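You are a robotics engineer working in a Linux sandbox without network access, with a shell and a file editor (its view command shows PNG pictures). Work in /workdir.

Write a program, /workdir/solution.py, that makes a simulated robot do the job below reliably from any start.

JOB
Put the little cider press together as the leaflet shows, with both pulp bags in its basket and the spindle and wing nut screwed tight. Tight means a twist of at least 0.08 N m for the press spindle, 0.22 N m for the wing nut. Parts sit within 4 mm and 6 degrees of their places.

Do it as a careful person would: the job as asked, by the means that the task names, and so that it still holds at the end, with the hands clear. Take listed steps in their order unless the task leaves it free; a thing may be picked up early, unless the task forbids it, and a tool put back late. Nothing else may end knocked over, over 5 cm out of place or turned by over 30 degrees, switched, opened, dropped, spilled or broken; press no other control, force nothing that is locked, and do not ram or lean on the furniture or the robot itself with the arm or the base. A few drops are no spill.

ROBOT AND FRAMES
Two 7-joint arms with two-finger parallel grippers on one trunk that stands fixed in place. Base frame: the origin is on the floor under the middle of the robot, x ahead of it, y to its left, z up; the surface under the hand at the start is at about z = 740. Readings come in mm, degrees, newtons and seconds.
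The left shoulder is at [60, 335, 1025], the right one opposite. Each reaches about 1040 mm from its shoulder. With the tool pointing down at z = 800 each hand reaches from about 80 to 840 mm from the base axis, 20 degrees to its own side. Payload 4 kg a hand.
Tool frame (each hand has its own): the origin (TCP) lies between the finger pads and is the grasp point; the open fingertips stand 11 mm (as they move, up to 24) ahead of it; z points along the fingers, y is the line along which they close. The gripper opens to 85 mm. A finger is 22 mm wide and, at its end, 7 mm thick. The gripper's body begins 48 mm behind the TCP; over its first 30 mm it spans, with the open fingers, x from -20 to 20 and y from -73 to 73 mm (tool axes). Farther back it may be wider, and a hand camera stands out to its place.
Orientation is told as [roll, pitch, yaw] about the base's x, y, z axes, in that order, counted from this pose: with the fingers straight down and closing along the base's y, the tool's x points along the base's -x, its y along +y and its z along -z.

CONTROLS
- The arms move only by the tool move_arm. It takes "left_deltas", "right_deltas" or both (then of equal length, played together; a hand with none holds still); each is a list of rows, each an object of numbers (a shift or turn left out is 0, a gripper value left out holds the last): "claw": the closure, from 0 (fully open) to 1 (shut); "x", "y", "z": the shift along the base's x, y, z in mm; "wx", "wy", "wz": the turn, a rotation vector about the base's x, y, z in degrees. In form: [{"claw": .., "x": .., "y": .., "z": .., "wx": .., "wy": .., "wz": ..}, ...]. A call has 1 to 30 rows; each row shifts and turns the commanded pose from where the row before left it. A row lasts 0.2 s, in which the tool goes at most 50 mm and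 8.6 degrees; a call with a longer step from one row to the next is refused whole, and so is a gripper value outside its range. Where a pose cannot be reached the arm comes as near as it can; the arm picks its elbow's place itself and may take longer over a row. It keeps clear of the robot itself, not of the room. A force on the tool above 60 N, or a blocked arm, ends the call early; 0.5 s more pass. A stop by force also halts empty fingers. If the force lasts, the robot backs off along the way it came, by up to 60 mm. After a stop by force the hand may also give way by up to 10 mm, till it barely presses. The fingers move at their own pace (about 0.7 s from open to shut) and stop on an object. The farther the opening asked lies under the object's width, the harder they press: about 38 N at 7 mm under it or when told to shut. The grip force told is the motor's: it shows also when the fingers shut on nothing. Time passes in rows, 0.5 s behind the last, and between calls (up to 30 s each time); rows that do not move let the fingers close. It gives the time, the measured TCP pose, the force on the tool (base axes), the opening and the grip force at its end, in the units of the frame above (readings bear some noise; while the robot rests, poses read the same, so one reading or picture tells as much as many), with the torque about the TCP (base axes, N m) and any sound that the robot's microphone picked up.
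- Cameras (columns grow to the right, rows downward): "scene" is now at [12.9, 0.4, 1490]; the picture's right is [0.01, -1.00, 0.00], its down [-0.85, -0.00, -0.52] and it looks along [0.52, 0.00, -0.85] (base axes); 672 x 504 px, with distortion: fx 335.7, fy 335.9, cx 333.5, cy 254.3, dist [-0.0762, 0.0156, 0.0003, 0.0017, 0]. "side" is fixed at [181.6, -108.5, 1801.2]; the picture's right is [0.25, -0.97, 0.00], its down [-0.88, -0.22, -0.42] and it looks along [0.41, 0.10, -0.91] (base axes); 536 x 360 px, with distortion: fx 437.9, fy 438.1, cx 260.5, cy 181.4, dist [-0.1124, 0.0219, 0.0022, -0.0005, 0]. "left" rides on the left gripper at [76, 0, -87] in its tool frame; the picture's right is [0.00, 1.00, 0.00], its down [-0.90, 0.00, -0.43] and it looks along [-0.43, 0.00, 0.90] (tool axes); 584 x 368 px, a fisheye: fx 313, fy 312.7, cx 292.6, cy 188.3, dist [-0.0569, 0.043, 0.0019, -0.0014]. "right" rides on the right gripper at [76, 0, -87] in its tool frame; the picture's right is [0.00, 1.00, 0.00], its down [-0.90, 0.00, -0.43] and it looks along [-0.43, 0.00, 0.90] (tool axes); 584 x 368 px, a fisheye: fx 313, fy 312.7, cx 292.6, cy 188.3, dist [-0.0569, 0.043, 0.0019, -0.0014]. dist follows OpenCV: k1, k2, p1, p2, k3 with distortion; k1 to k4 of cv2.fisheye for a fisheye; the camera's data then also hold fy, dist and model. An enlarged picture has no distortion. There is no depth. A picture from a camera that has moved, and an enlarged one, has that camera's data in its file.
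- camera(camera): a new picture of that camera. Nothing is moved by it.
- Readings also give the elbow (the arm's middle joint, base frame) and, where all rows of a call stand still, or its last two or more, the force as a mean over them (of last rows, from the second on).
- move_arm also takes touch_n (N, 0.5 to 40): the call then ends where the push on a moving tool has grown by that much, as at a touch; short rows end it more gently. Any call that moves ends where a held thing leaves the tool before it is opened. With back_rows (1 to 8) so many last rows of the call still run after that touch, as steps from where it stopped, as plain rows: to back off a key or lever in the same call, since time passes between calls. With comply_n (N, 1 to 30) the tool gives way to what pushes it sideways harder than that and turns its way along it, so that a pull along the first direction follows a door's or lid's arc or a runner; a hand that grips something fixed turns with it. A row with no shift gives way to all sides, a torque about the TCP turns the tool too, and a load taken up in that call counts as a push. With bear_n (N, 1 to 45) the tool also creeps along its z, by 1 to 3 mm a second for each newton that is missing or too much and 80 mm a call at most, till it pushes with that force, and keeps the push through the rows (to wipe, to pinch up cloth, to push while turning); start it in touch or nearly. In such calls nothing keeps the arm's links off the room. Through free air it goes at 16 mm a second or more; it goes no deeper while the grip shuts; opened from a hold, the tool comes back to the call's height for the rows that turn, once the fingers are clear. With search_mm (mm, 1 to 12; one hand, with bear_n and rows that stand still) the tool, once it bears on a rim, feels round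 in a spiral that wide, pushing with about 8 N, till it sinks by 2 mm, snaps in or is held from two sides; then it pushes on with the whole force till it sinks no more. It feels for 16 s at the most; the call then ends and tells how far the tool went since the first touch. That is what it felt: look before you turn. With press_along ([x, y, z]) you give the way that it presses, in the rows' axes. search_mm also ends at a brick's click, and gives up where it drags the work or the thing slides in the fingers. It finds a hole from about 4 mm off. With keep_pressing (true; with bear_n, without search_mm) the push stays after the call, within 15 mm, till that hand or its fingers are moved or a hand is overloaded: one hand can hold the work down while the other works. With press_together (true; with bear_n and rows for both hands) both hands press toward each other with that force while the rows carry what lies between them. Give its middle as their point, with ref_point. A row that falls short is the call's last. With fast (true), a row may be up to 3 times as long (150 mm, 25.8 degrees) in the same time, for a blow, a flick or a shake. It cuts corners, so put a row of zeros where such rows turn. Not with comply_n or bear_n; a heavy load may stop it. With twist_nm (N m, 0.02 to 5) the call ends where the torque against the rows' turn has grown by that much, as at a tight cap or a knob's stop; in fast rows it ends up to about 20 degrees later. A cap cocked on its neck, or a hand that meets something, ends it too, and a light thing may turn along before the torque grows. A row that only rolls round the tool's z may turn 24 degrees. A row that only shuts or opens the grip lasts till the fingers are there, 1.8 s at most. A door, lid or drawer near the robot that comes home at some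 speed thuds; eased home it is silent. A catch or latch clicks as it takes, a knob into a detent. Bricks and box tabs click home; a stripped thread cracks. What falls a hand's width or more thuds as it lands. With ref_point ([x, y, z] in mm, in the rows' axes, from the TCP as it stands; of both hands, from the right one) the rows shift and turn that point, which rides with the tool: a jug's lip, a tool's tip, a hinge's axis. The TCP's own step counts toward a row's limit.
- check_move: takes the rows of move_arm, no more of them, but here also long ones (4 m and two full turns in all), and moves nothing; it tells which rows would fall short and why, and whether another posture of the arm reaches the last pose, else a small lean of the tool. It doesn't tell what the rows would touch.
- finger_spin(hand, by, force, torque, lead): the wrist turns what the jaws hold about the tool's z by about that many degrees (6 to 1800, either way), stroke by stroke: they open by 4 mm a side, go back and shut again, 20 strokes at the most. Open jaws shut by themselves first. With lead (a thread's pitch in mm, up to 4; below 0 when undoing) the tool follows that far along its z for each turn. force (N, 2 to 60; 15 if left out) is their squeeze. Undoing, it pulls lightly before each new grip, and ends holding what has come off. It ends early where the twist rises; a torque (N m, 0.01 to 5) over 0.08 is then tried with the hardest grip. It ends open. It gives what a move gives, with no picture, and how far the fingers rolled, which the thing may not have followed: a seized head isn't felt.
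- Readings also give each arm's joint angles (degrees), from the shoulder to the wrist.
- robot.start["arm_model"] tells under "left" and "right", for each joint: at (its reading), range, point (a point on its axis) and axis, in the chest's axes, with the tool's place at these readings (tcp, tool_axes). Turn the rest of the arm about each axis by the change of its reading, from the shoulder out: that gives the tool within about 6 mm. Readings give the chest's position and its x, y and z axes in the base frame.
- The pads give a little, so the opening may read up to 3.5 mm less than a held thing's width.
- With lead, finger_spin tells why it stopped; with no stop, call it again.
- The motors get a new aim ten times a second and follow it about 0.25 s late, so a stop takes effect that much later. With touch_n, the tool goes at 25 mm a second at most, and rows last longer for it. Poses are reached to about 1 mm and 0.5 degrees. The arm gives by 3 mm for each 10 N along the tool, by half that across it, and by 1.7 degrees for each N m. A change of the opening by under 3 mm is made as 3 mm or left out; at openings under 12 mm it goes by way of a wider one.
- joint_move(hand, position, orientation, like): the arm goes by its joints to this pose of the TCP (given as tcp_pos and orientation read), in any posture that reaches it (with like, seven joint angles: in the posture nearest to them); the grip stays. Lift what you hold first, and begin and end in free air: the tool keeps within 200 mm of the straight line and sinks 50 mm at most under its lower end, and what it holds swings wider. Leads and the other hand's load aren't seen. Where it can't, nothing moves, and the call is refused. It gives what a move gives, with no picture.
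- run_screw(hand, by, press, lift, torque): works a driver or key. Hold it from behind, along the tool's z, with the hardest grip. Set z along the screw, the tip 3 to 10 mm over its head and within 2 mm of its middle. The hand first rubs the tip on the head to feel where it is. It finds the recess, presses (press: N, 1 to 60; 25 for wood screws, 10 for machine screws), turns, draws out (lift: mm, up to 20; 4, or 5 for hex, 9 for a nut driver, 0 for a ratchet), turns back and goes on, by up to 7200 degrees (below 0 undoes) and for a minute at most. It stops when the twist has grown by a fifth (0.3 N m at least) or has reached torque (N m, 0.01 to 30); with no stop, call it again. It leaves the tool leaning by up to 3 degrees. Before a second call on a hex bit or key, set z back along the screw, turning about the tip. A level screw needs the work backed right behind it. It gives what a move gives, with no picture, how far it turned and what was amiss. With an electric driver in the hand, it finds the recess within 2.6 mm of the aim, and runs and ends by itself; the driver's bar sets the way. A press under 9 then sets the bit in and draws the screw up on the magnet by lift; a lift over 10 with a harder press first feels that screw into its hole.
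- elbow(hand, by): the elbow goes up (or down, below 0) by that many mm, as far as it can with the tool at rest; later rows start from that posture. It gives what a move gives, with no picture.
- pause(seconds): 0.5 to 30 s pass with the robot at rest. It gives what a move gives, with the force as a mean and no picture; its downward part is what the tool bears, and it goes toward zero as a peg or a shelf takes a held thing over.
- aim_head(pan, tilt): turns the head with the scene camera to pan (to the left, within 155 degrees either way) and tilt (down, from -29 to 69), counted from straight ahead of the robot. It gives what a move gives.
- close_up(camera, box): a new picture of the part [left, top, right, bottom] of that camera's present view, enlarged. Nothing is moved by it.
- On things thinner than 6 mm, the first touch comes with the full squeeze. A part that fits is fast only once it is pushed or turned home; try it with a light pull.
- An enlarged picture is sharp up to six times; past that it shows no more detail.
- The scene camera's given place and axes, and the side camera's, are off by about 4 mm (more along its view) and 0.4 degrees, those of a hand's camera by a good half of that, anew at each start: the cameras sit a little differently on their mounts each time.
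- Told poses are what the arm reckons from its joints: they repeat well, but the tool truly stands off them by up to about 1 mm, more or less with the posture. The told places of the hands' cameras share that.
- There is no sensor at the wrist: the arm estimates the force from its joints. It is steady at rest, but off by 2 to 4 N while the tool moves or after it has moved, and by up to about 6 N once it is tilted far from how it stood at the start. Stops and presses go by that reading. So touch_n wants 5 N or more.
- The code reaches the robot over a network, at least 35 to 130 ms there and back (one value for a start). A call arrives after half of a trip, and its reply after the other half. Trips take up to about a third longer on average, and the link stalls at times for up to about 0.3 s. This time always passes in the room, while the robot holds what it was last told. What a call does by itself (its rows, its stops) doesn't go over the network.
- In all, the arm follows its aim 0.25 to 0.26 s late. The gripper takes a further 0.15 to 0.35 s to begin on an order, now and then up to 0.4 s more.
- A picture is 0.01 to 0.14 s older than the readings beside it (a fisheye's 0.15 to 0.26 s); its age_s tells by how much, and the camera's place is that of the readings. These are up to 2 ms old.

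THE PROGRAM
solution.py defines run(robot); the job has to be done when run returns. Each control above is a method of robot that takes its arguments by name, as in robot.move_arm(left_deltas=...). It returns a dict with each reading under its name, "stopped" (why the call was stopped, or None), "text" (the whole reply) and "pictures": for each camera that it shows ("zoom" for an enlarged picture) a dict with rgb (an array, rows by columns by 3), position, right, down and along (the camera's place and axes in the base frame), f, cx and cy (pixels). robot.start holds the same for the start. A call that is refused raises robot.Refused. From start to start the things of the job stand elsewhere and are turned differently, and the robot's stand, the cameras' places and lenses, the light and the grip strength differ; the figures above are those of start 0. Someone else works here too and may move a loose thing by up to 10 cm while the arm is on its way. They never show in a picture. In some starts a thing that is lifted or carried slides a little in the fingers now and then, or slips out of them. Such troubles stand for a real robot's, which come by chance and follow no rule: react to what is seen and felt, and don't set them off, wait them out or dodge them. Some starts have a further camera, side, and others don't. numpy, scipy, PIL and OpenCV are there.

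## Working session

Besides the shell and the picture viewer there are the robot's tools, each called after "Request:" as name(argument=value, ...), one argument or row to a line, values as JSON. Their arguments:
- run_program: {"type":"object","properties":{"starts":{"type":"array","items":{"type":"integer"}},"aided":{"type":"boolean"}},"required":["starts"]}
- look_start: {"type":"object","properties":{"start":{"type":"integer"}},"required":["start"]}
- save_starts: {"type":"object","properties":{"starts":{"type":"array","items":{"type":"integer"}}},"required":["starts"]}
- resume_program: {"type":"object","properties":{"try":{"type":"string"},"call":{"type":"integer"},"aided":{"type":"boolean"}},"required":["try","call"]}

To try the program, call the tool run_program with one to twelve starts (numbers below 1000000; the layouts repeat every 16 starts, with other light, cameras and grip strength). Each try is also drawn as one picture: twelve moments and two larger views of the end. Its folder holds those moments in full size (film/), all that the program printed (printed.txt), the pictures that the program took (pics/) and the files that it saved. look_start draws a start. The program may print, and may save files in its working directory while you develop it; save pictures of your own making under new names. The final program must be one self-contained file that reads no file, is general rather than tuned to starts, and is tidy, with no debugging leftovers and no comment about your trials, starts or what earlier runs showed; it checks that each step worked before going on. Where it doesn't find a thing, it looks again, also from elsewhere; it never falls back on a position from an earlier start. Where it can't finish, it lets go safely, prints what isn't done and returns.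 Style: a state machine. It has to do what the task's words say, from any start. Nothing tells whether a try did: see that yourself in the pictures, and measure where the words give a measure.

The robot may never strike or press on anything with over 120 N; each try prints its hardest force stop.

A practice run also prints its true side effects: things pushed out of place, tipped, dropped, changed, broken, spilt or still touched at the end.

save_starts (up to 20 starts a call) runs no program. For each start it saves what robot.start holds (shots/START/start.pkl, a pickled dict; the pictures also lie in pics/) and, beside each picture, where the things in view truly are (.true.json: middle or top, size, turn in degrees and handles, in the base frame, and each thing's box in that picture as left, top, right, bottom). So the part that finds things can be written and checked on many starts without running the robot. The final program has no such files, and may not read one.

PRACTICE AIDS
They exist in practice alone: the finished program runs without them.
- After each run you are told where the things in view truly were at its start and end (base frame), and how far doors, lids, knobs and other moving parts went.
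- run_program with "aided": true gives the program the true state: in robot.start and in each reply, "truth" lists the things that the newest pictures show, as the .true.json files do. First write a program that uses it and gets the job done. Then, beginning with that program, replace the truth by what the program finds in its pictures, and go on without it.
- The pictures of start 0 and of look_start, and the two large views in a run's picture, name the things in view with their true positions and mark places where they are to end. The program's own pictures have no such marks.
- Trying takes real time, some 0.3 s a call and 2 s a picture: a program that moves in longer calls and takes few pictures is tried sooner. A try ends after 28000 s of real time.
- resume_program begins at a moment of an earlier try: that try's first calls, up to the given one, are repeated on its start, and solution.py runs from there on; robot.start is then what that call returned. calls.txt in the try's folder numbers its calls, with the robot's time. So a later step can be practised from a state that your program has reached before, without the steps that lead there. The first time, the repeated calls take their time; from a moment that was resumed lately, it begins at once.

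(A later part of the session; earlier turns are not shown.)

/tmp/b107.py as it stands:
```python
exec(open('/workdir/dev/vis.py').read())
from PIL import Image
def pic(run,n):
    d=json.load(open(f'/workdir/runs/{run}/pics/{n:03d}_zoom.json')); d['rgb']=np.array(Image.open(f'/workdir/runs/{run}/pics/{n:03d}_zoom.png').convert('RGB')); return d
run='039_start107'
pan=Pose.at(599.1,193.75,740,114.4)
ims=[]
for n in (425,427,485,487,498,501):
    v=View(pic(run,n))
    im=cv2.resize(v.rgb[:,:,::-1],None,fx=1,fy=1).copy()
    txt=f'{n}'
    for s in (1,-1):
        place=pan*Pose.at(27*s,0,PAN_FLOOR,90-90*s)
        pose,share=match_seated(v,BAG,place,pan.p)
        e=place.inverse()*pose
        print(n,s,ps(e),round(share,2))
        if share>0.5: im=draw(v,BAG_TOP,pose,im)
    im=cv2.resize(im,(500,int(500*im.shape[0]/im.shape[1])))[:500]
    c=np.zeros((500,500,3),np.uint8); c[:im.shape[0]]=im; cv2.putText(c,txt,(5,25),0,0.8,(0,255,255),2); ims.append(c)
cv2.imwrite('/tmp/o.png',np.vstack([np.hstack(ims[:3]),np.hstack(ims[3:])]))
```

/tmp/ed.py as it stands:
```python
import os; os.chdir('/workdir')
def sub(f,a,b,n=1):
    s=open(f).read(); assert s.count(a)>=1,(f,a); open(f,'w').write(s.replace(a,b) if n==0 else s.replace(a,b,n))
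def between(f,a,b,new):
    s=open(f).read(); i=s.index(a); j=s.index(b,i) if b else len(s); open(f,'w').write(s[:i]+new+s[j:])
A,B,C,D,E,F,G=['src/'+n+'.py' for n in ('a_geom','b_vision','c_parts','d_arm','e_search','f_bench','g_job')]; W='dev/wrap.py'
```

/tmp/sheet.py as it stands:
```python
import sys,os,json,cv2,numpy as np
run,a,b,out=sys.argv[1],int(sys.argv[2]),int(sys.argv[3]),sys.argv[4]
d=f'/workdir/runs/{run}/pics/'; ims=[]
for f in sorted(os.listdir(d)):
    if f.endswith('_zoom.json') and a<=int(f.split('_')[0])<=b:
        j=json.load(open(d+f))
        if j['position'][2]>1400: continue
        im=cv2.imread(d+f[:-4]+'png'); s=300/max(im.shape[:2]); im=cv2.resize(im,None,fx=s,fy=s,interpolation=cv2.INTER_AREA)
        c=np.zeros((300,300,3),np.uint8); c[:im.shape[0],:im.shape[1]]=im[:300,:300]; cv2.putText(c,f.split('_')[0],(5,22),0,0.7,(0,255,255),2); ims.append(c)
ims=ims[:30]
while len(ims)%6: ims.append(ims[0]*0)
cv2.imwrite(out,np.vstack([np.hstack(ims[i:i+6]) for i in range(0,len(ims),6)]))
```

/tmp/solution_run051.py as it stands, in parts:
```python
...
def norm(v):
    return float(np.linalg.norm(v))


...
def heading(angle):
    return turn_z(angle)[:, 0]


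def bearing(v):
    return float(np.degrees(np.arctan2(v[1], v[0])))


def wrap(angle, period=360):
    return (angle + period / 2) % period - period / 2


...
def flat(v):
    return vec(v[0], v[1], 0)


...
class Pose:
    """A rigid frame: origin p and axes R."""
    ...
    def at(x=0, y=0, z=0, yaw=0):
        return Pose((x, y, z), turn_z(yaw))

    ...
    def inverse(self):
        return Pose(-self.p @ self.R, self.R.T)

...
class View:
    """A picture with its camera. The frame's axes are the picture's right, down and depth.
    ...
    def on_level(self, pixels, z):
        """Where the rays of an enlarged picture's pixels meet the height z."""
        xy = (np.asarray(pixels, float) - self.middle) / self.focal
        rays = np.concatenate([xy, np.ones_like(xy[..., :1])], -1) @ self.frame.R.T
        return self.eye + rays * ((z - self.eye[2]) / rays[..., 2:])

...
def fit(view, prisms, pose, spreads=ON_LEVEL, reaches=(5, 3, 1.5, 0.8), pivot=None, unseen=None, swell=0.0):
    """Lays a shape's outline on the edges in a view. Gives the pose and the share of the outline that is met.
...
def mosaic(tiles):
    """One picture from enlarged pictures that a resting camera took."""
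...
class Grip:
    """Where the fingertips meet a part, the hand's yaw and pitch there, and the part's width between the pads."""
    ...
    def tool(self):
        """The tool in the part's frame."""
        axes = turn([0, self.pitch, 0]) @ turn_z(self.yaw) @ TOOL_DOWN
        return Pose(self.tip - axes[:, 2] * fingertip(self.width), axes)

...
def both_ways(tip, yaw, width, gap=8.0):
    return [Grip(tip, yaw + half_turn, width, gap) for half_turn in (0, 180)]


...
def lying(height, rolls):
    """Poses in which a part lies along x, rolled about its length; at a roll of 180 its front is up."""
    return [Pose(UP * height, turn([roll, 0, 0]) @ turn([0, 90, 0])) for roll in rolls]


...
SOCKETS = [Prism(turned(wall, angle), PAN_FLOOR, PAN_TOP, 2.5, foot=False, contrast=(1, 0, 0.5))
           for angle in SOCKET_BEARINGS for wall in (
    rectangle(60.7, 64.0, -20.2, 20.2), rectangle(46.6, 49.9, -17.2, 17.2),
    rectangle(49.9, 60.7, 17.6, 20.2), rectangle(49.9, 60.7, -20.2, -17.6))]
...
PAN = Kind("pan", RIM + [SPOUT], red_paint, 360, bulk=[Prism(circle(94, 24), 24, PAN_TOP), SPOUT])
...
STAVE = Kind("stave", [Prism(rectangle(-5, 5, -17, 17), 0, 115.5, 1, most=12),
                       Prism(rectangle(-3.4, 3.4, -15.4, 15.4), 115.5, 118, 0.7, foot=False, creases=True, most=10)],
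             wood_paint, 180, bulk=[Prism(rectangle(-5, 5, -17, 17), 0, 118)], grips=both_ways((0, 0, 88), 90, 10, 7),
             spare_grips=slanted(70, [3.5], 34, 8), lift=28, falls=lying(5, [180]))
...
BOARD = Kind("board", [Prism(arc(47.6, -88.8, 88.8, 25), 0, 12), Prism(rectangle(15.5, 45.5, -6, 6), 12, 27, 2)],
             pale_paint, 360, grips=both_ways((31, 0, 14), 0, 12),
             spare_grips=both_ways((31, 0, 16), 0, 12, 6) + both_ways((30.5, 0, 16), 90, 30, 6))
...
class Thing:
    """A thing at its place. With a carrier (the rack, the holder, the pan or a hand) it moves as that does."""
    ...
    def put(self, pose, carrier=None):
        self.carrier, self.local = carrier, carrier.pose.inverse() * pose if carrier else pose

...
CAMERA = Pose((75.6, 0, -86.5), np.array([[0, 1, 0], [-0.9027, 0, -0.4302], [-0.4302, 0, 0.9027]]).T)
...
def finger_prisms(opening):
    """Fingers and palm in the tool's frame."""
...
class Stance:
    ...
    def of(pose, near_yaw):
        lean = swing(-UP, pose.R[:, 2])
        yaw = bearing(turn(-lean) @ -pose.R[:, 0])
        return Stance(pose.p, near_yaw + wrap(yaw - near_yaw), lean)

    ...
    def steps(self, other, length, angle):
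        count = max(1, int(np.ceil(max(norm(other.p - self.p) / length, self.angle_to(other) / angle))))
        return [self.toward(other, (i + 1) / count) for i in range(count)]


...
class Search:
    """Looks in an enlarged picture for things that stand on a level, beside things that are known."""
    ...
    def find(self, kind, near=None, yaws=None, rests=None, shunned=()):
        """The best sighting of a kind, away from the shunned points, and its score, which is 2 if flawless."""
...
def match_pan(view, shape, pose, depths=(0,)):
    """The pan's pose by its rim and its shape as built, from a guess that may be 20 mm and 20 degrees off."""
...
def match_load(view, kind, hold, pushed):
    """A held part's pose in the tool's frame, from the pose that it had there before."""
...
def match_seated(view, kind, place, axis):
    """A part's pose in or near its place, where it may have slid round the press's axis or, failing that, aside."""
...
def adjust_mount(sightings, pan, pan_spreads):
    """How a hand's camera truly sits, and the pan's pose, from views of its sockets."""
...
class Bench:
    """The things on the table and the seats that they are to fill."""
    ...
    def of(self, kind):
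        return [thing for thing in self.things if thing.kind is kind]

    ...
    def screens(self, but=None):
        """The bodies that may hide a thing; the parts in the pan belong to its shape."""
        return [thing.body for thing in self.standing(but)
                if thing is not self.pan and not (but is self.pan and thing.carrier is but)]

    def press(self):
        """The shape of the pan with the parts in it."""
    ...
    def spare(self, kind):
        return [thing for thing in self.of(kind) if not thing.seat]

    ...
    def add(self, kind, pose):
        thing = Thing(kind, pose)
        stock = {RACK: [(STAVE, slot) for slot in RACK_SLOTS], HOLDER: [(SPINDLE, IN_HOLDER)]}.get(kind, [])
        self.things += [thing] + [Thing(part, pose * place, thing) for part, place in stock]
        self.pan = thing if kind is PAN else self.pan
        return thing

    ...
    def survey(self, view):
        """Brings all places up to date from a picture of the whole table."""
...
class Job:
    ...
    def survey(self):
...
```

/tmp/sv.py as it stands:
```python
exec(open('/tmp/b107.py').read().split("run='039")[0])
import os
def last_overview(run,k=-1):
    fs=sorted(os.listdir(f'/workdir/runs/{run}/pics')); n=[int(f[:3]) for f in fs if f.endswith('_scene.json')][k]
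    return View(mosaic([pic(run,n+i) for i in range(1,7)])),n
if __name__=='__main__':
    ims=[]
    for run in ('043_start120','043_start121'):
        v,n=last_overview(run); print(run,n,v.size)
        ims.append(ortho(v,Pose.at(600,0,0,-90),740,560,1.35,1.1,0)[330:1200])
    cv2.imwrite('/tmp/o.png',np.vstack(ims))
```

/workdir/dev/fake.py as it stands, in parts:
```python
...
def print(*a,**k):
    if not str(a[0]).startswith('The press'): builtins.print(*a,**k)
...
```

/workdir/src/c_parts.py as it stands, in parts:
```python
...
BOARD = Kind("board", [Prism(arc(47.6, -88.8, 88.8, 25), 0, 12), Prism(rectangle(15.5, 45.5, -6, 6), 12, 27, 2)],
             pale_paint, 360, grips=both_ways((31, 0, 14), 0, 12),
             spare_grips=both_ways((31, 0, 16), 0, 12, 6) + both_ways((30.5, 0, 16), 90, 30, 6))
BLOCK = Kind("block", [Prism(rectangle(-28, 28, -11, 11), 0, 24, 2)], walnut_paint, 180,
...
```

View /tmp/a.png

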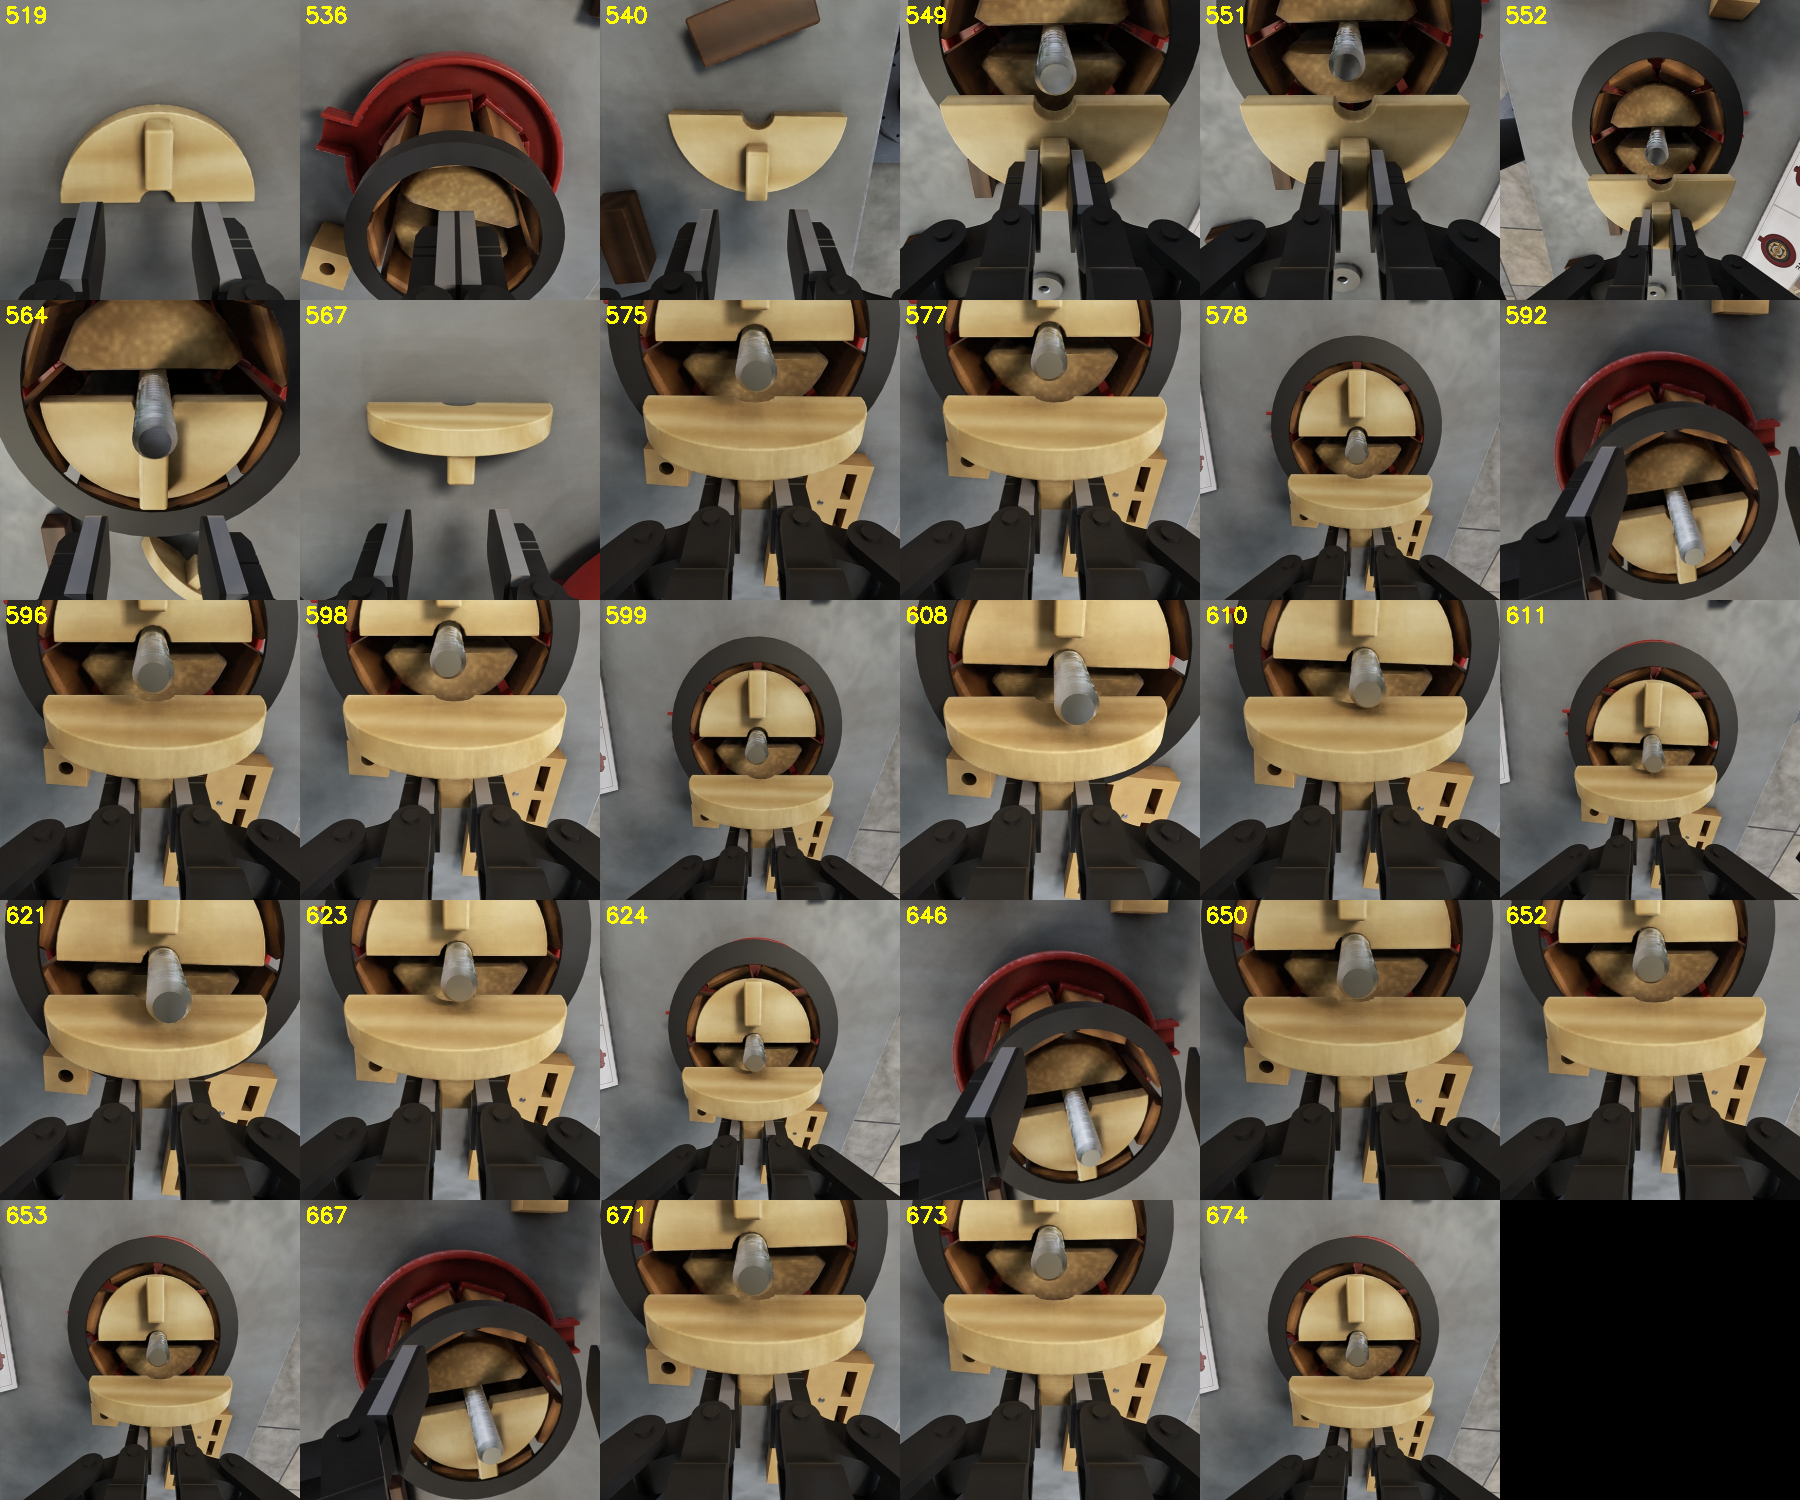

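View /tmp/b.png

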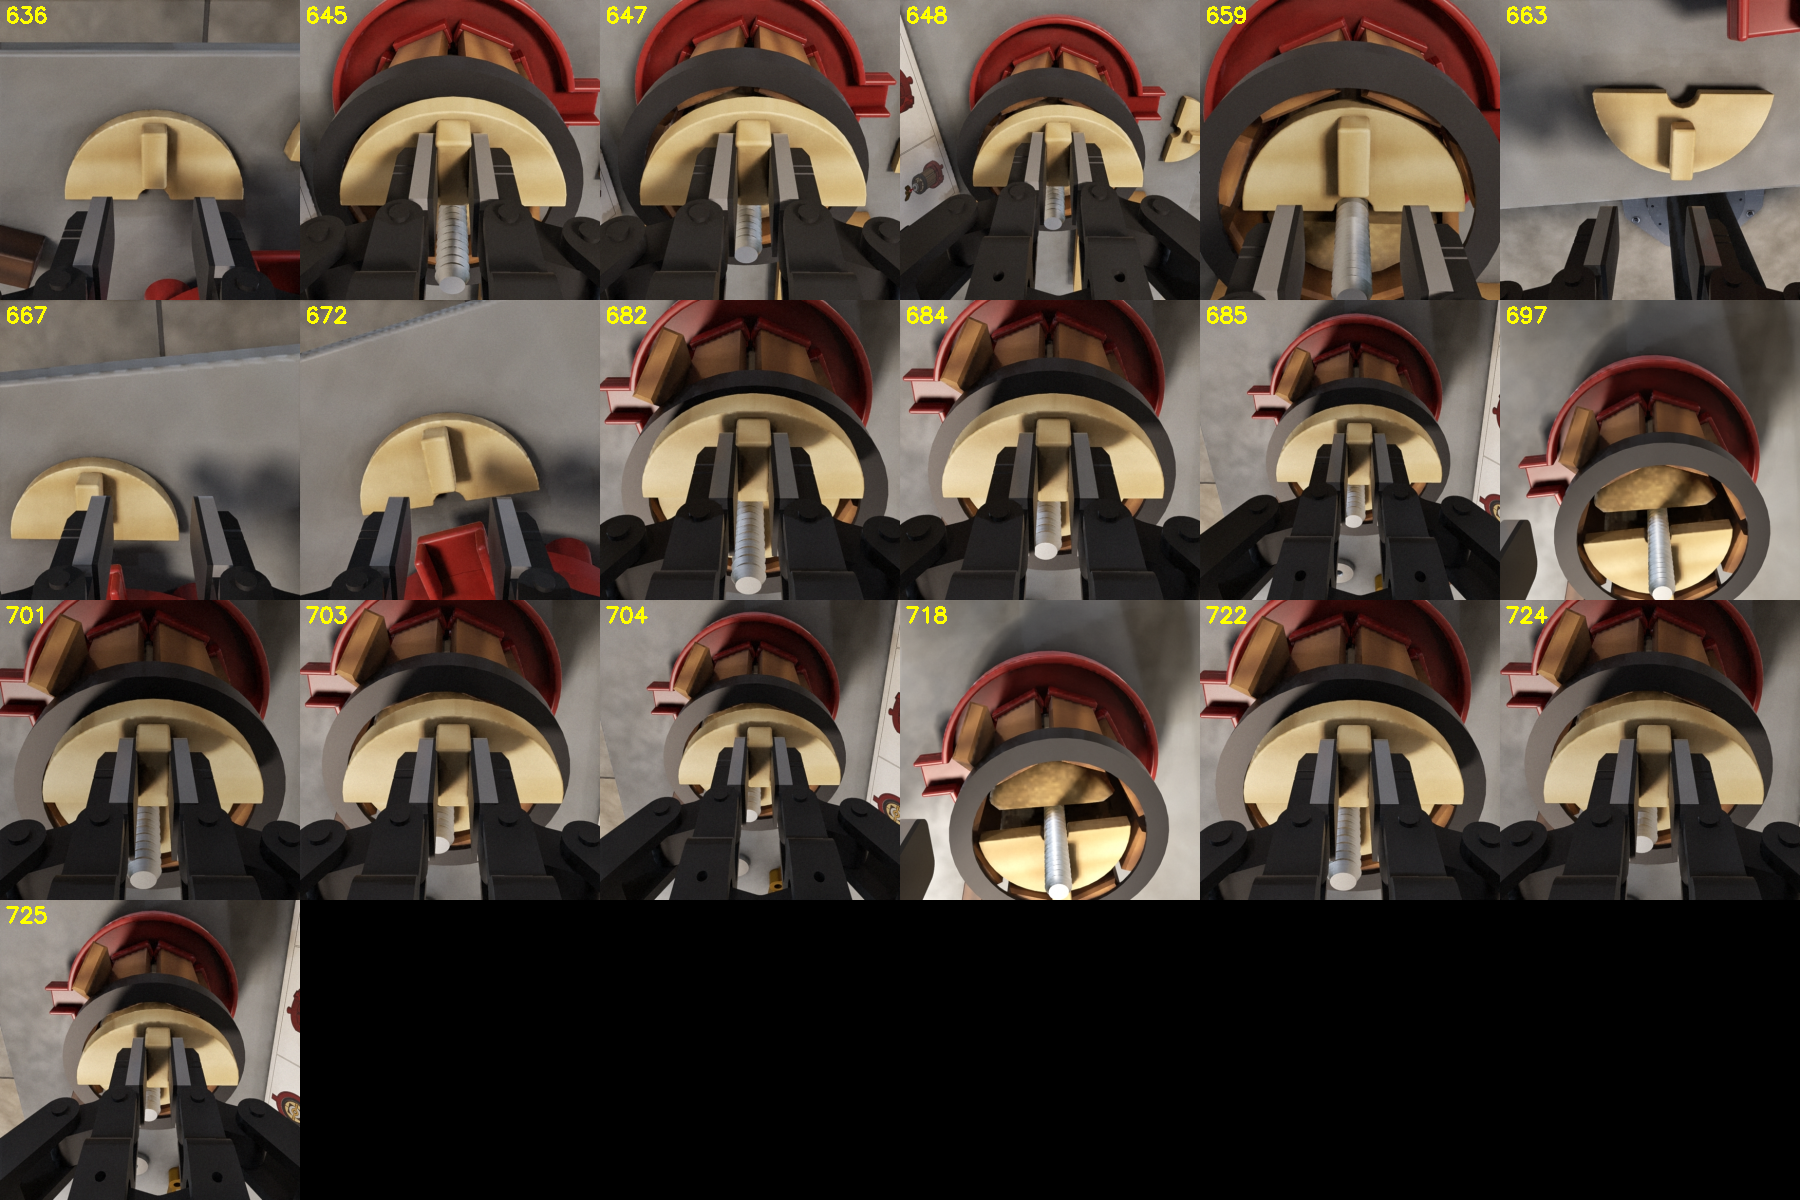

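View /tmp/c.png

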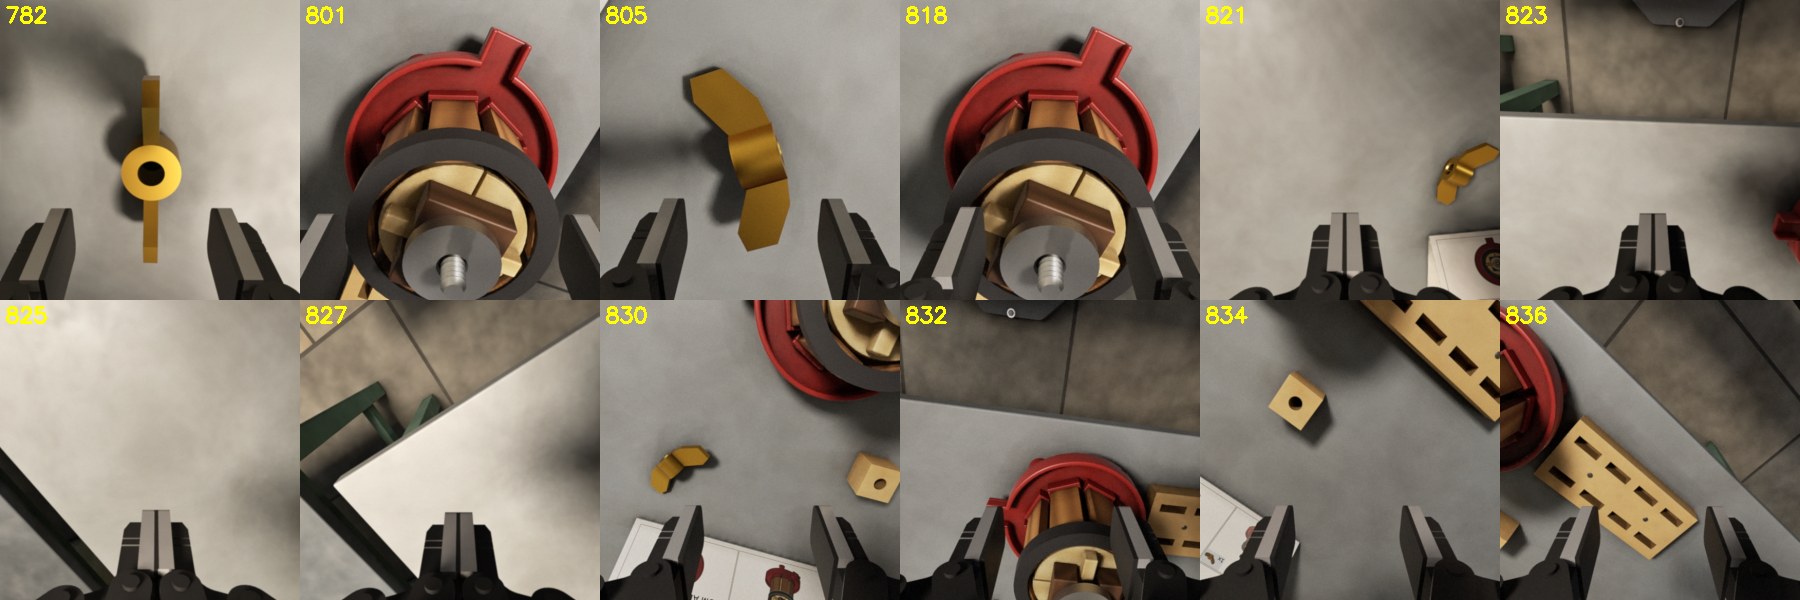

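```bash
cd /workdir; cat > /tmp/e5.py <<'EOF'
exec(open('/tmp/ed.py').read())
sub(C,'''             pale_paint, 360, grips=both_ways((31, 0, 14), 0, 12),
             spare_grips=both_ways((31, 0, 16), 0, 12, 6) + both_ways((30.5, 0, 16), 90, 30, 6))''',
'''             pale_paint, 360, grips=both_ways((31, 0, 14), 0, 12), falls=lying(-1, [180]),
             spare_grips=both_ways((31, 0, 16), 0, 12, 6) + both_ways((30.5, 0, 16), 90, 30, 6) + [
                 Grip((24, 0, 15 + 11 * heading(pitch)[1]), 180, 12, 8, pitch) for pitch in (40, 50, 60)])''')
EOF
python3 /tmp/e5.py; sed -n 1,150p src/e_search.py; cat dev/drops.py | head -50; python3 /tmp/sheet.py 051_start141 235 330 /tmp/d.png
```

```text
# ---------------------------------------------------------------- finding things

WORK_AREA = rectangle(240, 960, -640, 640)
SURE, CLEAR = 1.0, 1.45
TINTS = (vec(0, 0, 0), vec(0, 0.18, 0.06))


def gap_to(things, points):
    """How near the points come to any of the things, up to 60 mm."""
    gaps = np.full(len(points), 60.0)
    for thing in things:
        close = np.flatnonzero(((points - thing.middle) ** 2).sum(1) < (thing.kind.radius + 60) ** 2)
        local = thing.pose.inverse()(points[close])
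        beyond = np.maximum(thing.kind.corners.min(0) - local, local - thing.kind.corners.max(0)).max(1) > 40
        close, local = close[~beyond], local[~beyond]
        for prism in thing.kind.bulk if len(close) else ():
            gaps[close] = np.minimum(gaps[close], prism.distance(local))
    return gaps


class Search:
    """Looks in an enlarged picture for things that stand on a level, beside things that are known."""

    def __init__(self, view, level, known=()):
        self.view, self.level, self.known = view, level, list(known)
        scale = view.pixels_per_mm(view.on_level(view.size / 2, level))
        self.small = view.reduced(min(1.0, 1.1 / scale))
        self.scale = scale * self.small.focal[0] / view.focal[0]
        self.covered = np.zeros(self.small.rgb.shape[:2], np.uint8)
        for prisms, pose in view.screens + [thing.body for thing in known]:
            self.covered |= self.small.silhouette(prisms, pose)

    def take(self, *things):
        """Counts more things as known."""
        for thing in things:
            self.known.append(thing)
            self.covered |= self.small.silhouette(*thing.body)

    def standing(self, kind, rest, middle, yaw):
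        pose = Pose.at(yaw=yaw) * rest
        return pose.shifted(flat(middle - pose(kind.middle)) + UP * self.level)

    def paint(self, kind, tint):
        """How much each pixel has the kind's colour, in a light of this tint."""
        margin = cv2.dilate(self.covered, np.ones((3, 3))) > 0
        return np.where(margin, 0, kind.paint(*self.small.colours() - tint[:, None, None])).astype(np.float32)

    def patches(self, kind, rest, paint):
        """The middles and sizes of the patches that have the kind's colour."""
        mask = cv2.morphologyEx((paint > 0.5).astype(np.uint8), cv2.MORPH_OPEN, np.ones((3, 3)))
        boxes = cv2.connectedComponentsWithStats(mask)[2][1:]
        for x, y, width, height, area in sorted(boxes, key=lambda box: -box[4])[:30]:
            middle = self.small.on_level((x + width / 2, y + height / 2), self.level + rest(kind.middle)[2])
            whole = self.small.silhouette(kind.bulk, self.standing(kind, rest, middle, 0)).sum()
            if inset(WORK_AREA, middle) > -60 and area > 0.15 * whole:
                yield middle, max(width, height) / self.scale / 2

    def matches(self, kind, rest, paint, middle, reach, yaws):
        """For each yaw, where near the middle the silhouette covers the colour best, and how well."""
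        anchor = self.small.project(middle)
        half, slack = int(kind.radius * self.scale * 1.4) + 8, int(reach * self.scale) + 1
        corner = np.round(anchor).astype(int) - half
        window = np.float32([[1, 0, slack - corner[0]], [0, 1, slack - corner[1]]]), (2 * (half + slack),) * 2
        colour = cv2.warpAffine(paint, *window)
        hopeful = cv2.warpAffine(paint + 0.4 * self.covered.astype(np.float32), *window, borderValue=0.4)
        for yaw in yaws:
            pose = self.standing(kind, rest, middle, yaw)
            inside, muted = (self.small.silhouette(prisms, pose, corner, (2 * half, 2 * half))
                             for prisms in (kind.bulk, [prism for prism in kind.shape if prism.mute]))
            ring = cv2.dilate(inside, np.ones((11, 11))) - cv2.dilate(inside, np.ones((3, 3)))
            inside, ring = inside > muted, ring > muted
            scores = sum(weight * cv2.matchTemplate(image, mask.astype(np.float32), cv2.TM_CCORR) / max(mask.sum(), 1)
                         for weight, image, mask in ((1, hopeful, inside), (-0.8, colour, ring)))
            _, score, _, place = cv2.minMaxLoc(scores)
            yield pose.shifted(self.small.on_level(anchor + place - slack, middle[2]) - middle), score

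    def dark_spots(self, height):
        """Where small dark spots lie on grey ground."""
        light, warm, _ = self.small.colours()
        dark = cv2.GaussianBlur(light, (0, 0), 12 * self.scale) - cv2.GaussianBlur(light, (0, 0), 2.5 * self.scale)
        dark[(self.covered > 0) | (cv2.GaussianBlur(warm, (0, 0), 4 * self.scale) > 0.15)] = 0
        rows, columns = np.nonzero((dark == cv2.dilate(dark, np.ones((21, 21)))) & (dark > 0.1))
        order = np.argsort(-dark[rows, columns])
        points = self.small.on_level(np.c_[columns, rows][order], self.level + height)
        return [point for point in points if inset(WORK_AREA, point) > 0][:30]

    def guesses(self, kind, rest, near, yaws, tint):
        """Poses from which to fit a kind's outline, each with a score for its colour."""
        def scattered(point, score):
            points = [point, *around(point, 7)[:8], *around(point, 15)[:8]]
            return [(self.standing(kind, rest, point, 0), score) for point in points]

        if near is not None and not kind.period:
            return scattered(near, 0.45)
        if kind.paint is None:
            return [(self.standing(kind, rest, point, 0), 0.45) for point in self.dark_spots(kind.middle[2])]
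        paint, guesses = self.paint(kind, tint), []
        for middle, reach in self.patches(kind, rest, paint) if near is None else [(near, 22)]:
            guesses += sorted(self.matches(kind, rest, paint, middle, reach, yaws), key=lambda g: -g[1])[:4]
        guesses = [guess for guess in sorted(guesses, key=lambda g: -g[1])[:8] if guess[1] > 0.3]
        if kind.period:
            return guesses
        return [guess for pose, score in guesses[:3] for guess in scattered(pose(kind.middle), score)]

    def leaflet(self):
        """The leaflet's foot is a long straight step from the table to bright paper. Gives its pose, if any."""
        light, covered = self.small.colours()[0], self.covered.astype(np.float32)
        grid = np.moveaxis(np.mgrid[520:1080:3, -600:750:3, 0:1].astype(float), 0, -1)[:, :, 0]
        feet = [(None, -np.inf)]
        for yaw in np.arange(-21, 22, 1.5):
            points = Pose.at(z=self.level, yaw=yaw)(grid)
            pixels = self.small.project(points)
            tone = sample(light, pixels)
            behind, before = np.roll(tone, -2, 0), np.roll(tone, 2, 0)
            step = ramp(behind - before, 0.05, 0.25) * ramp(behind, -0.1, 0.1) * (before > -2.5)
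            step = np.where(sample(covered, pixels) > 0, 0.5, step).astype(np.float32)[2:-2]
            shares, points = 1.6 * cv2.blur(step, (140, 1)) - 0.7 * cv2.blur(step, (164, 1)), points[2:-2]
            scores = np.where(shares > 0.6, shares - points[..., 0] / 1000, -np.inf)
            place = np.unravel_index(scores.argmax(), scores.shape)
            feet.append((Pose.at(*points[place], yaw) * LEAFLET.rest, scores[place]))
        return best(feet)[0]

    def table_front(self, nearest):
        """The x of the table's front edge: the first long line before the nearest thing, or else that thing's x."""
        points = np.moveaxis(np.mgrid[nearest + 10:nearest - 150:-2.5, -350:351:10, 0:1], 0, -1)[:, :, 0]
        light = sample(self.view.tones(), self.view.project(points + UP * self.level))[..., 0]
        lines = np.flatnonzero(np.median(np.abs(light[2:] - light[:-2]), 1) > 0.05)
        return points[lines[0] + 1, 0, 0] if len(lines) else nearest

    def find(self, kind, near=None, yaws=None, rests=None, shunned=()):
        """The best sighting of a kind, away from the shunned points, and its score, which is 2 if flawless."""
        yaws = np.arange(0, max(kind.period, 1), 12) if yaws is None else yaws
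        view = copy.copy(self.view)
        view.screens = view.screens + [thing.body for thing in self.known]
        reaches = (5, 3, 2) if self.small.size[0] > 0.7 * view.size[0] else (5, 3, 1.5, 0.8)
        sightings = [(None, 0.0)]
        for tint in TINTS if kind.paint else TINTS[:1]:
            guesses = [guess for rest in rests or [kind.rest] for guess in self.guesses(kind, rest, near, yaws, tint)]
            for guess, score in guesses:
                pose, share = fit(view, kind.shape, guess, (6, 6, 0, 0, 0, 8 * bool(kind.period)), reaches)
                thing = Thing(kind, pose)
                overlap = (gap_to(self.known, pose(kind.skin)) < 2).mean()
                if inset(WORK_AREA, thing.middle) > 0 and all(norm(thing.middle - point) > 20 for point in shunned):
                    sightings.append((thing, score + share - 3 * max(overlap - 0.03, 0)))
            if best(sightings)[1] > CLEAR:
                break
        return best(sightings)

"""Drops a part somewhere on its way and sees whether the planner gets it into its seat."""
import sys
args=sys.argv[1:]; sys.argv=['x','none']
exec(open('/workdir/dev/fake.py').read().split("RUNS=0")[0])
RUNS=1
def case(seed,kinds):
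    g=np.random.default_rng(seed); n=int(g.integers(16)); L=ALL[n]
    global J,B,R
    R=Fake(load(f'/workdir/shots/{n}/start.pkl')); J=J2(R); B=J.bench; B.overview=V()
    for k,p in L: B.add(k,p)
    c=L[0][1].p; o=hull(np.vstack([t.corners for t in B.things])); B.area=hull(np.vstack([o,o*[0,1]+[c[0]-120,0]]))
    B.add(LEAFLET,Pose.at(c[0]+360,c[1]-250,740)*LEAFLET.rest)
    J.builder,J.helper=J.arms; J.pan_is_sure=True
    span=flat(J.builder.shoulder-B.pan.pose.p); B.pan.put(B.pan.pose.shifted(unit(span)*np.clip(norm(span)-EASY_REACH,0,46)))
    kind=kinds[g.integers(len(kinds))]
    for step in B.steps:
        todo=step if step[0].kind is not kind else step[:g.integers(len(step))]
        for seat in todo:
            t=B.spare(seat.kind)[g.integers(len(B.spare(seat.kind)))]; t.put(B.pan.pose*seat.pose,B.pan); t.seat=seat
        if step[0].kind is kind: break
    part=B.spare(kind)[0]; a=flat(part.middle); b=flat(B.pan.pose.p)
    if not J.builder.spans(a):
        mid=vec(g.uniform(430,560),g.uniform(-130,0),0); a,b=(a,mid) if g.random()<.5 else (mid,b)
    for _ in range(50):
        p=a+(b-a)*g.random()
        if norm(p-flat(B.pan.pose.p))>85: break
    p=p+vec(*g.normal(0,22,2),0); yaw=g.uniform(0,360); way=heading(g.uniform(0,360))
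    if norm(p-flat(B.pan.pose.p))<130: way=unit(p-flat(B.pan.pose.p))
    rest=kind.falls[g.integers(len(kind.falls))] if kind is STAVE or (kind.falls and g.random()<.75) else Pose()
    extra=min(abs(g.normal(0,12)),25)
    for i in range(200):
        pose=Pose.at(yaw=yaw)*rest; pose=pose.shifted(flat(p+way*i*2-pose(kind.middle))+UP*740)
        pts=pose(kind.skin)
        if gap_to(B.standing(part),np.vstack([pts,pts*[1,1,0]+UP*770])).min()>0.5+extra*(i>0): break
    else: return None
    part.put(pose)
    if pose(kind.middle)[0]<c[0]-110: return None
    gaps=sorted((round(gap_to([t],pts).min()),t.kind.name) for t in B.standing(part) if gap_to([t],pts).min()<45 and not t.carrier)
    st=State.SURVEY; log=[]; bad='LONG'
    for i in range(70):
        J.st=st.name.lower()
        try: nx=getattr(J,J.st)()
        except Trouble as e:
            bad='TROUBLE %s %s'%(J.st,e); break
        if st is State.CHOOSE and nx is State.PICK and not J.plan.seat:
            P=J.plan; log.append('%s:%s>L%.0f'%(P.part.kind.name[-5:],P.arm.name[0],norm(P.pick.lean)))
        if st is State.DRAG: log.append('drag %s %.0f L%.0f'%(J.plan.arm.name[0],norm(J.plan.goal.p-J.plan.part.pose.p),norm(J.plan.pick.lean))); J.plan.part.put(J.plan.goal)
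        if part.seat or (nx is State.CHECK and J.plan.part is part): bad=''; break
        if nx is State.CHOOSE and len(B.spare(kind))>1:
            for t in B.spare(kind):
```

View /tmp/d.png

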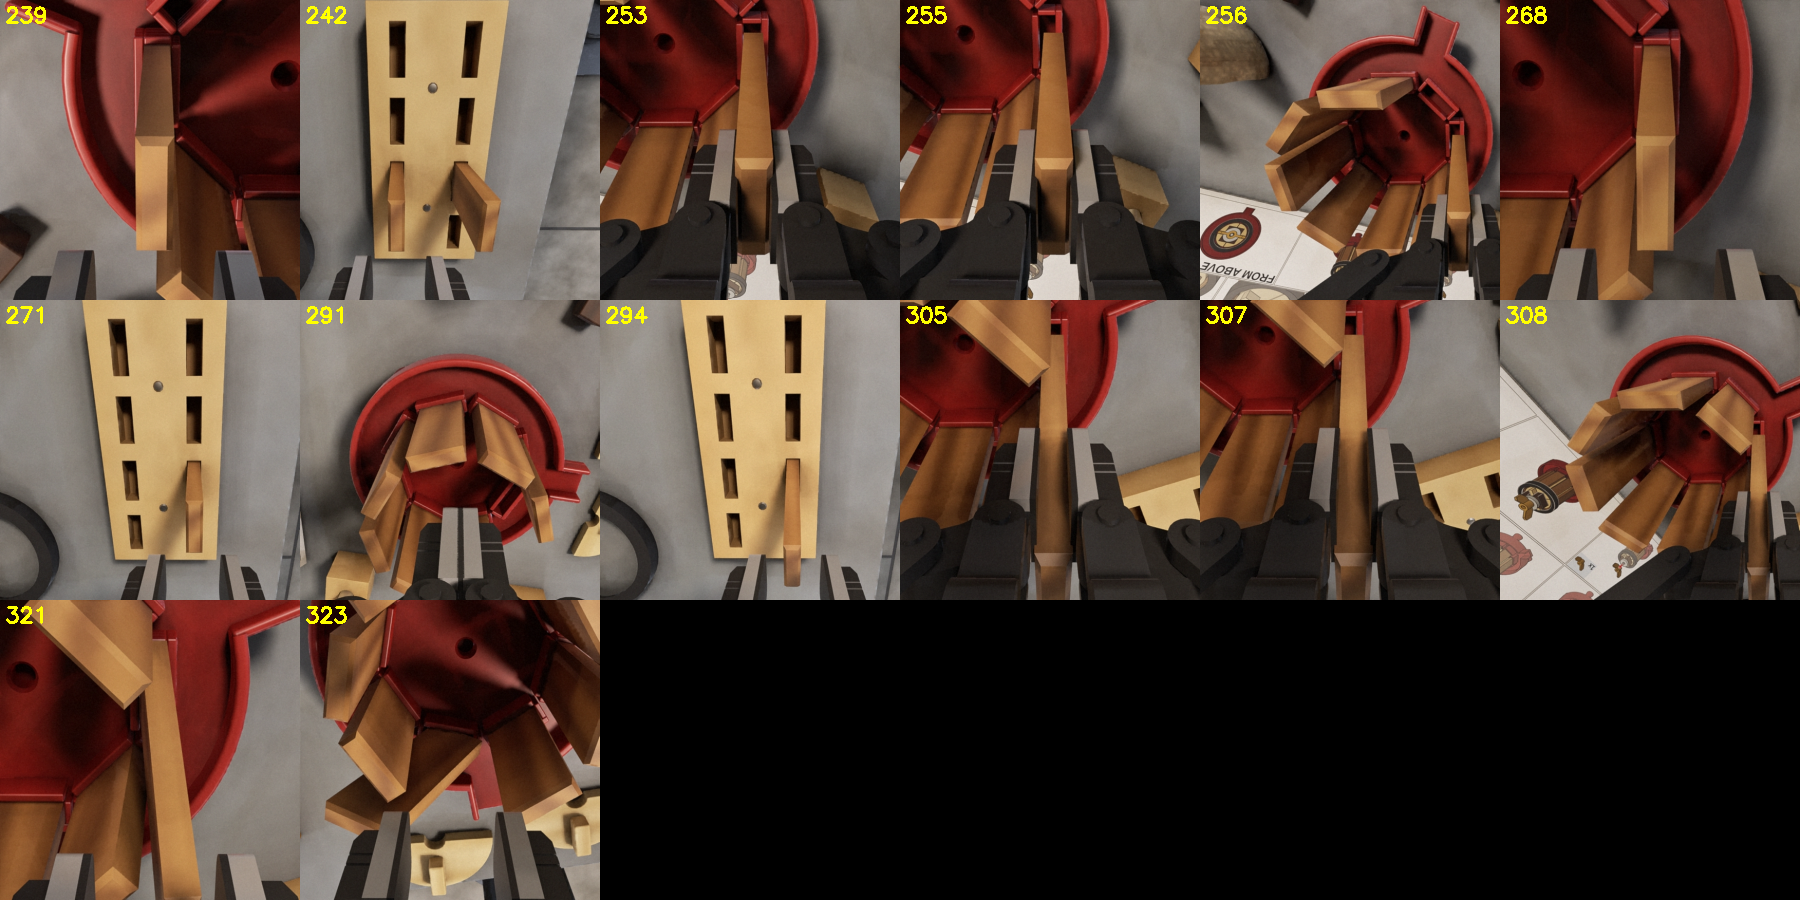

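```bash
cd /workdir; cat > /tmp/t150.py <<'EOF'
__name__='x'
exec(open('/tmp/sv.py').read())
import time
def ov(run,n):
    return View(mosaic([pic(run,n+i) for i in range(1,7)]))
for run,first,n,pics in (('051_start150',5,528,(540,567)),('051_start143',7,547,()),('051_start143',7,570,())):
    b=Bench(); b.survey(ov(run,first))
    for step in b.steps[:4]:
        for seat in step:
            t=b.spare(seat.kind)[0]; t.put(b.pan.pose*seat.pose,b.pan); t.seat=seat
    b.upset.add(BOARD); b.survey(ov(run,n))
    print(run,n,[(rnd(t.middle,0),t.toppled,round(bearing(t.pose.R[:,2 if t.toppled else 0]))) for t in b.of(BOARD)])
    for k in pics:
        v=View(pic(run,k)); t=min(b.of(BOARD),key=lambda t:norm(flat(t.middle-v.on_level(v.size/2,750))))
        for rests in ([BOARD.rest],BOARD.falls):
            f,s=Search(v,740).find(BOARD,t.middle,None,rests); print('  ',k,rests is BOARD.falls,f and rnd(f.middle),round(s,2))
EOF
cat > /tmp/t141.py <<'EOF'
__name__='x'
exec(open('/tmp/sv.py').read())
run='051_start141'
fs=[int(f[:3]) for f in sorted(os.listdir(f'/workdir/runs/{run}/pics')) if f.endswith('_zoom.json')]
vs=[View(pic(run,n)) for n in fs[6:11]]
g=Pose.at(581.5,43,740,-89); s=[]
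for v in vs:
    pose,share=match_pan(v,SOCKETS,g,(0,8,-8)); s.append((v,pose))
s=[(v,p*Pose.at(yaw=45*round(wrap(g.yaw-p.yaw)/45))) for v,p in s]
m,pan=adjust_mount(s,g,(20,20,0,0,0,10)); print(np.round(m,2),ps(pan))
def V(n,scr=()):
    v=View(pic(run,n),m,scr); v.tool=v.told*CAMERA.inverse(); v.screens.append((finger_prisms(10),v.tool)); return v
for a,b in ((253,255),(305,307)):
    v=V(b); v.twins.append(V(a)); hold=STAVE.grips[0].tool.inverse()
    f=match_load(v,STAVE,hold,False); print(a,'hold',rnd(hold.p),'found',rnd(f.p),'foot in pan',ps(pan.inverse()*v.tool*f))
b=Bench(); b.add(PAN,pan); foot=(v.tool*f).p
seats=sorted(b.steps[0],key=lambda s:norm(flat(pan(s.pose.p)-foot)))
for seat in seats[1:]:
    t=Thing(STAVE,pan*seat.pose,b.pan); b.things.append(t)
print('seat',ps(seats[0].pose))
v=V(308,[(STAVE.bulk,V(308).tool*f)]); p,sh=fit(v,b.press(),pan,(2,2,0,0,0,1),(2.5,1.2,.7)); print('pan308',ps(p),sh)
for n in (321,323):
    v=View(pic(run,n),m,b.screens()); p,sh=match_seated(v,STAVE,pan*seats[0].pose,pan.p); print(n,ps(pan.inverse()*p),sh,'tool',ps(pan.inverse()*v.told*CAMERA.inverse()))
EOF
(timeout 100 python3 /tmp/t150.py > /tmp/o1.txt 2>&1 & timeout 100 python3 /tmp/t141.py > /tmp/o2.txt 2>&1; wait); cat /tmp/o1.txt /tmp/o2.txt; tail -12 dev/drops.py; grep -n "close_up" runs/051_start141/calls.txt | awk '$2>440 && $2<600' | head -20
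```

```text
051_start150 528 [([653.0, -32.0, 763.0], True, 57), ([445.0, -79.0, 754.0], False, 91)]
   540 False [439.1, -76.2, 753.5] 1.65
   540 True [441.6, -82.4, 763.3] 0.92
   567 False [648.8, -19.8, 753.5] 1.21
   567 True [643.8, -28.1, 763.3] 1.82
051_start143 547 [([552.0, -253.0, 754.0], False, -112)]
051_start143 570 [([488.0, -245.0, 754.0], False, -114)]
[-1.33  0.36 -1.19  0.01 -0.03 -0.02] (580.0 43.5 740.0 yaw -88.9 tilt 0.0)
253 hold [0.0, 0.0, 112.0] found [-0.7, 0.1, 112.9] foot in pan (-54.5 -21.2 83.3 yaw 22.0 tilt 0.4)
305 hold [0.0, 0.0, 112.0] found [-2.0, 0.0, 112.4] foot in pan (-23.6 -53.2 81.8 yaw 67.0 tilt 0.7)
seat (-21.2 -51.1 36.0 yaw -112.5 tilt 0.0)
pan308 (580.1 42.9 740.0 yaw -88.9 tilt 0.0) 0.6762480996219473
321 (-21.7 -51.8 36.1 yaw -111.6 tilt 0.3) 0.5595439375020903 tool (-20.3 -51.0 222.9 yaw 126.9 tilt 179.3)
323 (-21.8 -51.8 36.4 yaw -112.5 tilt 0.5) 0.6326659870359751 tool (-13.7 -14.8 243.8 yaw 108.5 tilt 179.6)
        if part.seat or (nx is State.CHECK and J.plan.part is part): bad=''; break
        if nx is State.CHOOSE and len(B.spare(kind))>1:
            for t in B.spare(kind):
                if t is not part and kind is STAVE and len(B.spare(kind))>1:
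                    seat=B.open_seats()[0][0]; t.put(B.pan.pose*seat.pose,B.pan); t.seat=seat
        st=nx
    builtins.print(seed,n,kind.name,'lying'*(rest is not Pose() and pose.tilt>60),rnd(pose(kind.middle)[:2],0),'rpan %.0f'%norm(flat(pose(kind.middle)-B.pan.pose.p)),gaps,bad or 'ok',' '.join(log),flush=True)
    return not bad
if __name__=='__main__':
    kinds=[globals()[k] for k in args[0].split(',')]
    seeds=range(int(args[1]),int(args[2])) if args[1]!='-' else map(int,args[2:])
    res=[case(s,kinds) for s in seeds]; res=[r for r in res if r is not None]; builtins.print(sum(res),'of',len(res))
282:282 449.8 s close_up
284:284 453.5 s close_up
288:288 458.9 s close_up
289:289 459.0 s close_up
290:290 459.1 s close_up
291:291 459.1 s close_up
292:292 459.2 s close_up
293:293 459.3 s close_up
297:297 469.9 s close_up
308:308 487.5 s close_up
310:310 488.5 s close_up
311:311 488.8 s close_up
322:322 500.8 s close_up
324:324 504.2 s close_up
328:328 511.2 s close_up
329:329 511.3 s close_up
330:330 511.4 s close_up
331:331 511.4 s close_up
332:332 511.5 s close_up
333:333 511.6 s close_up
```

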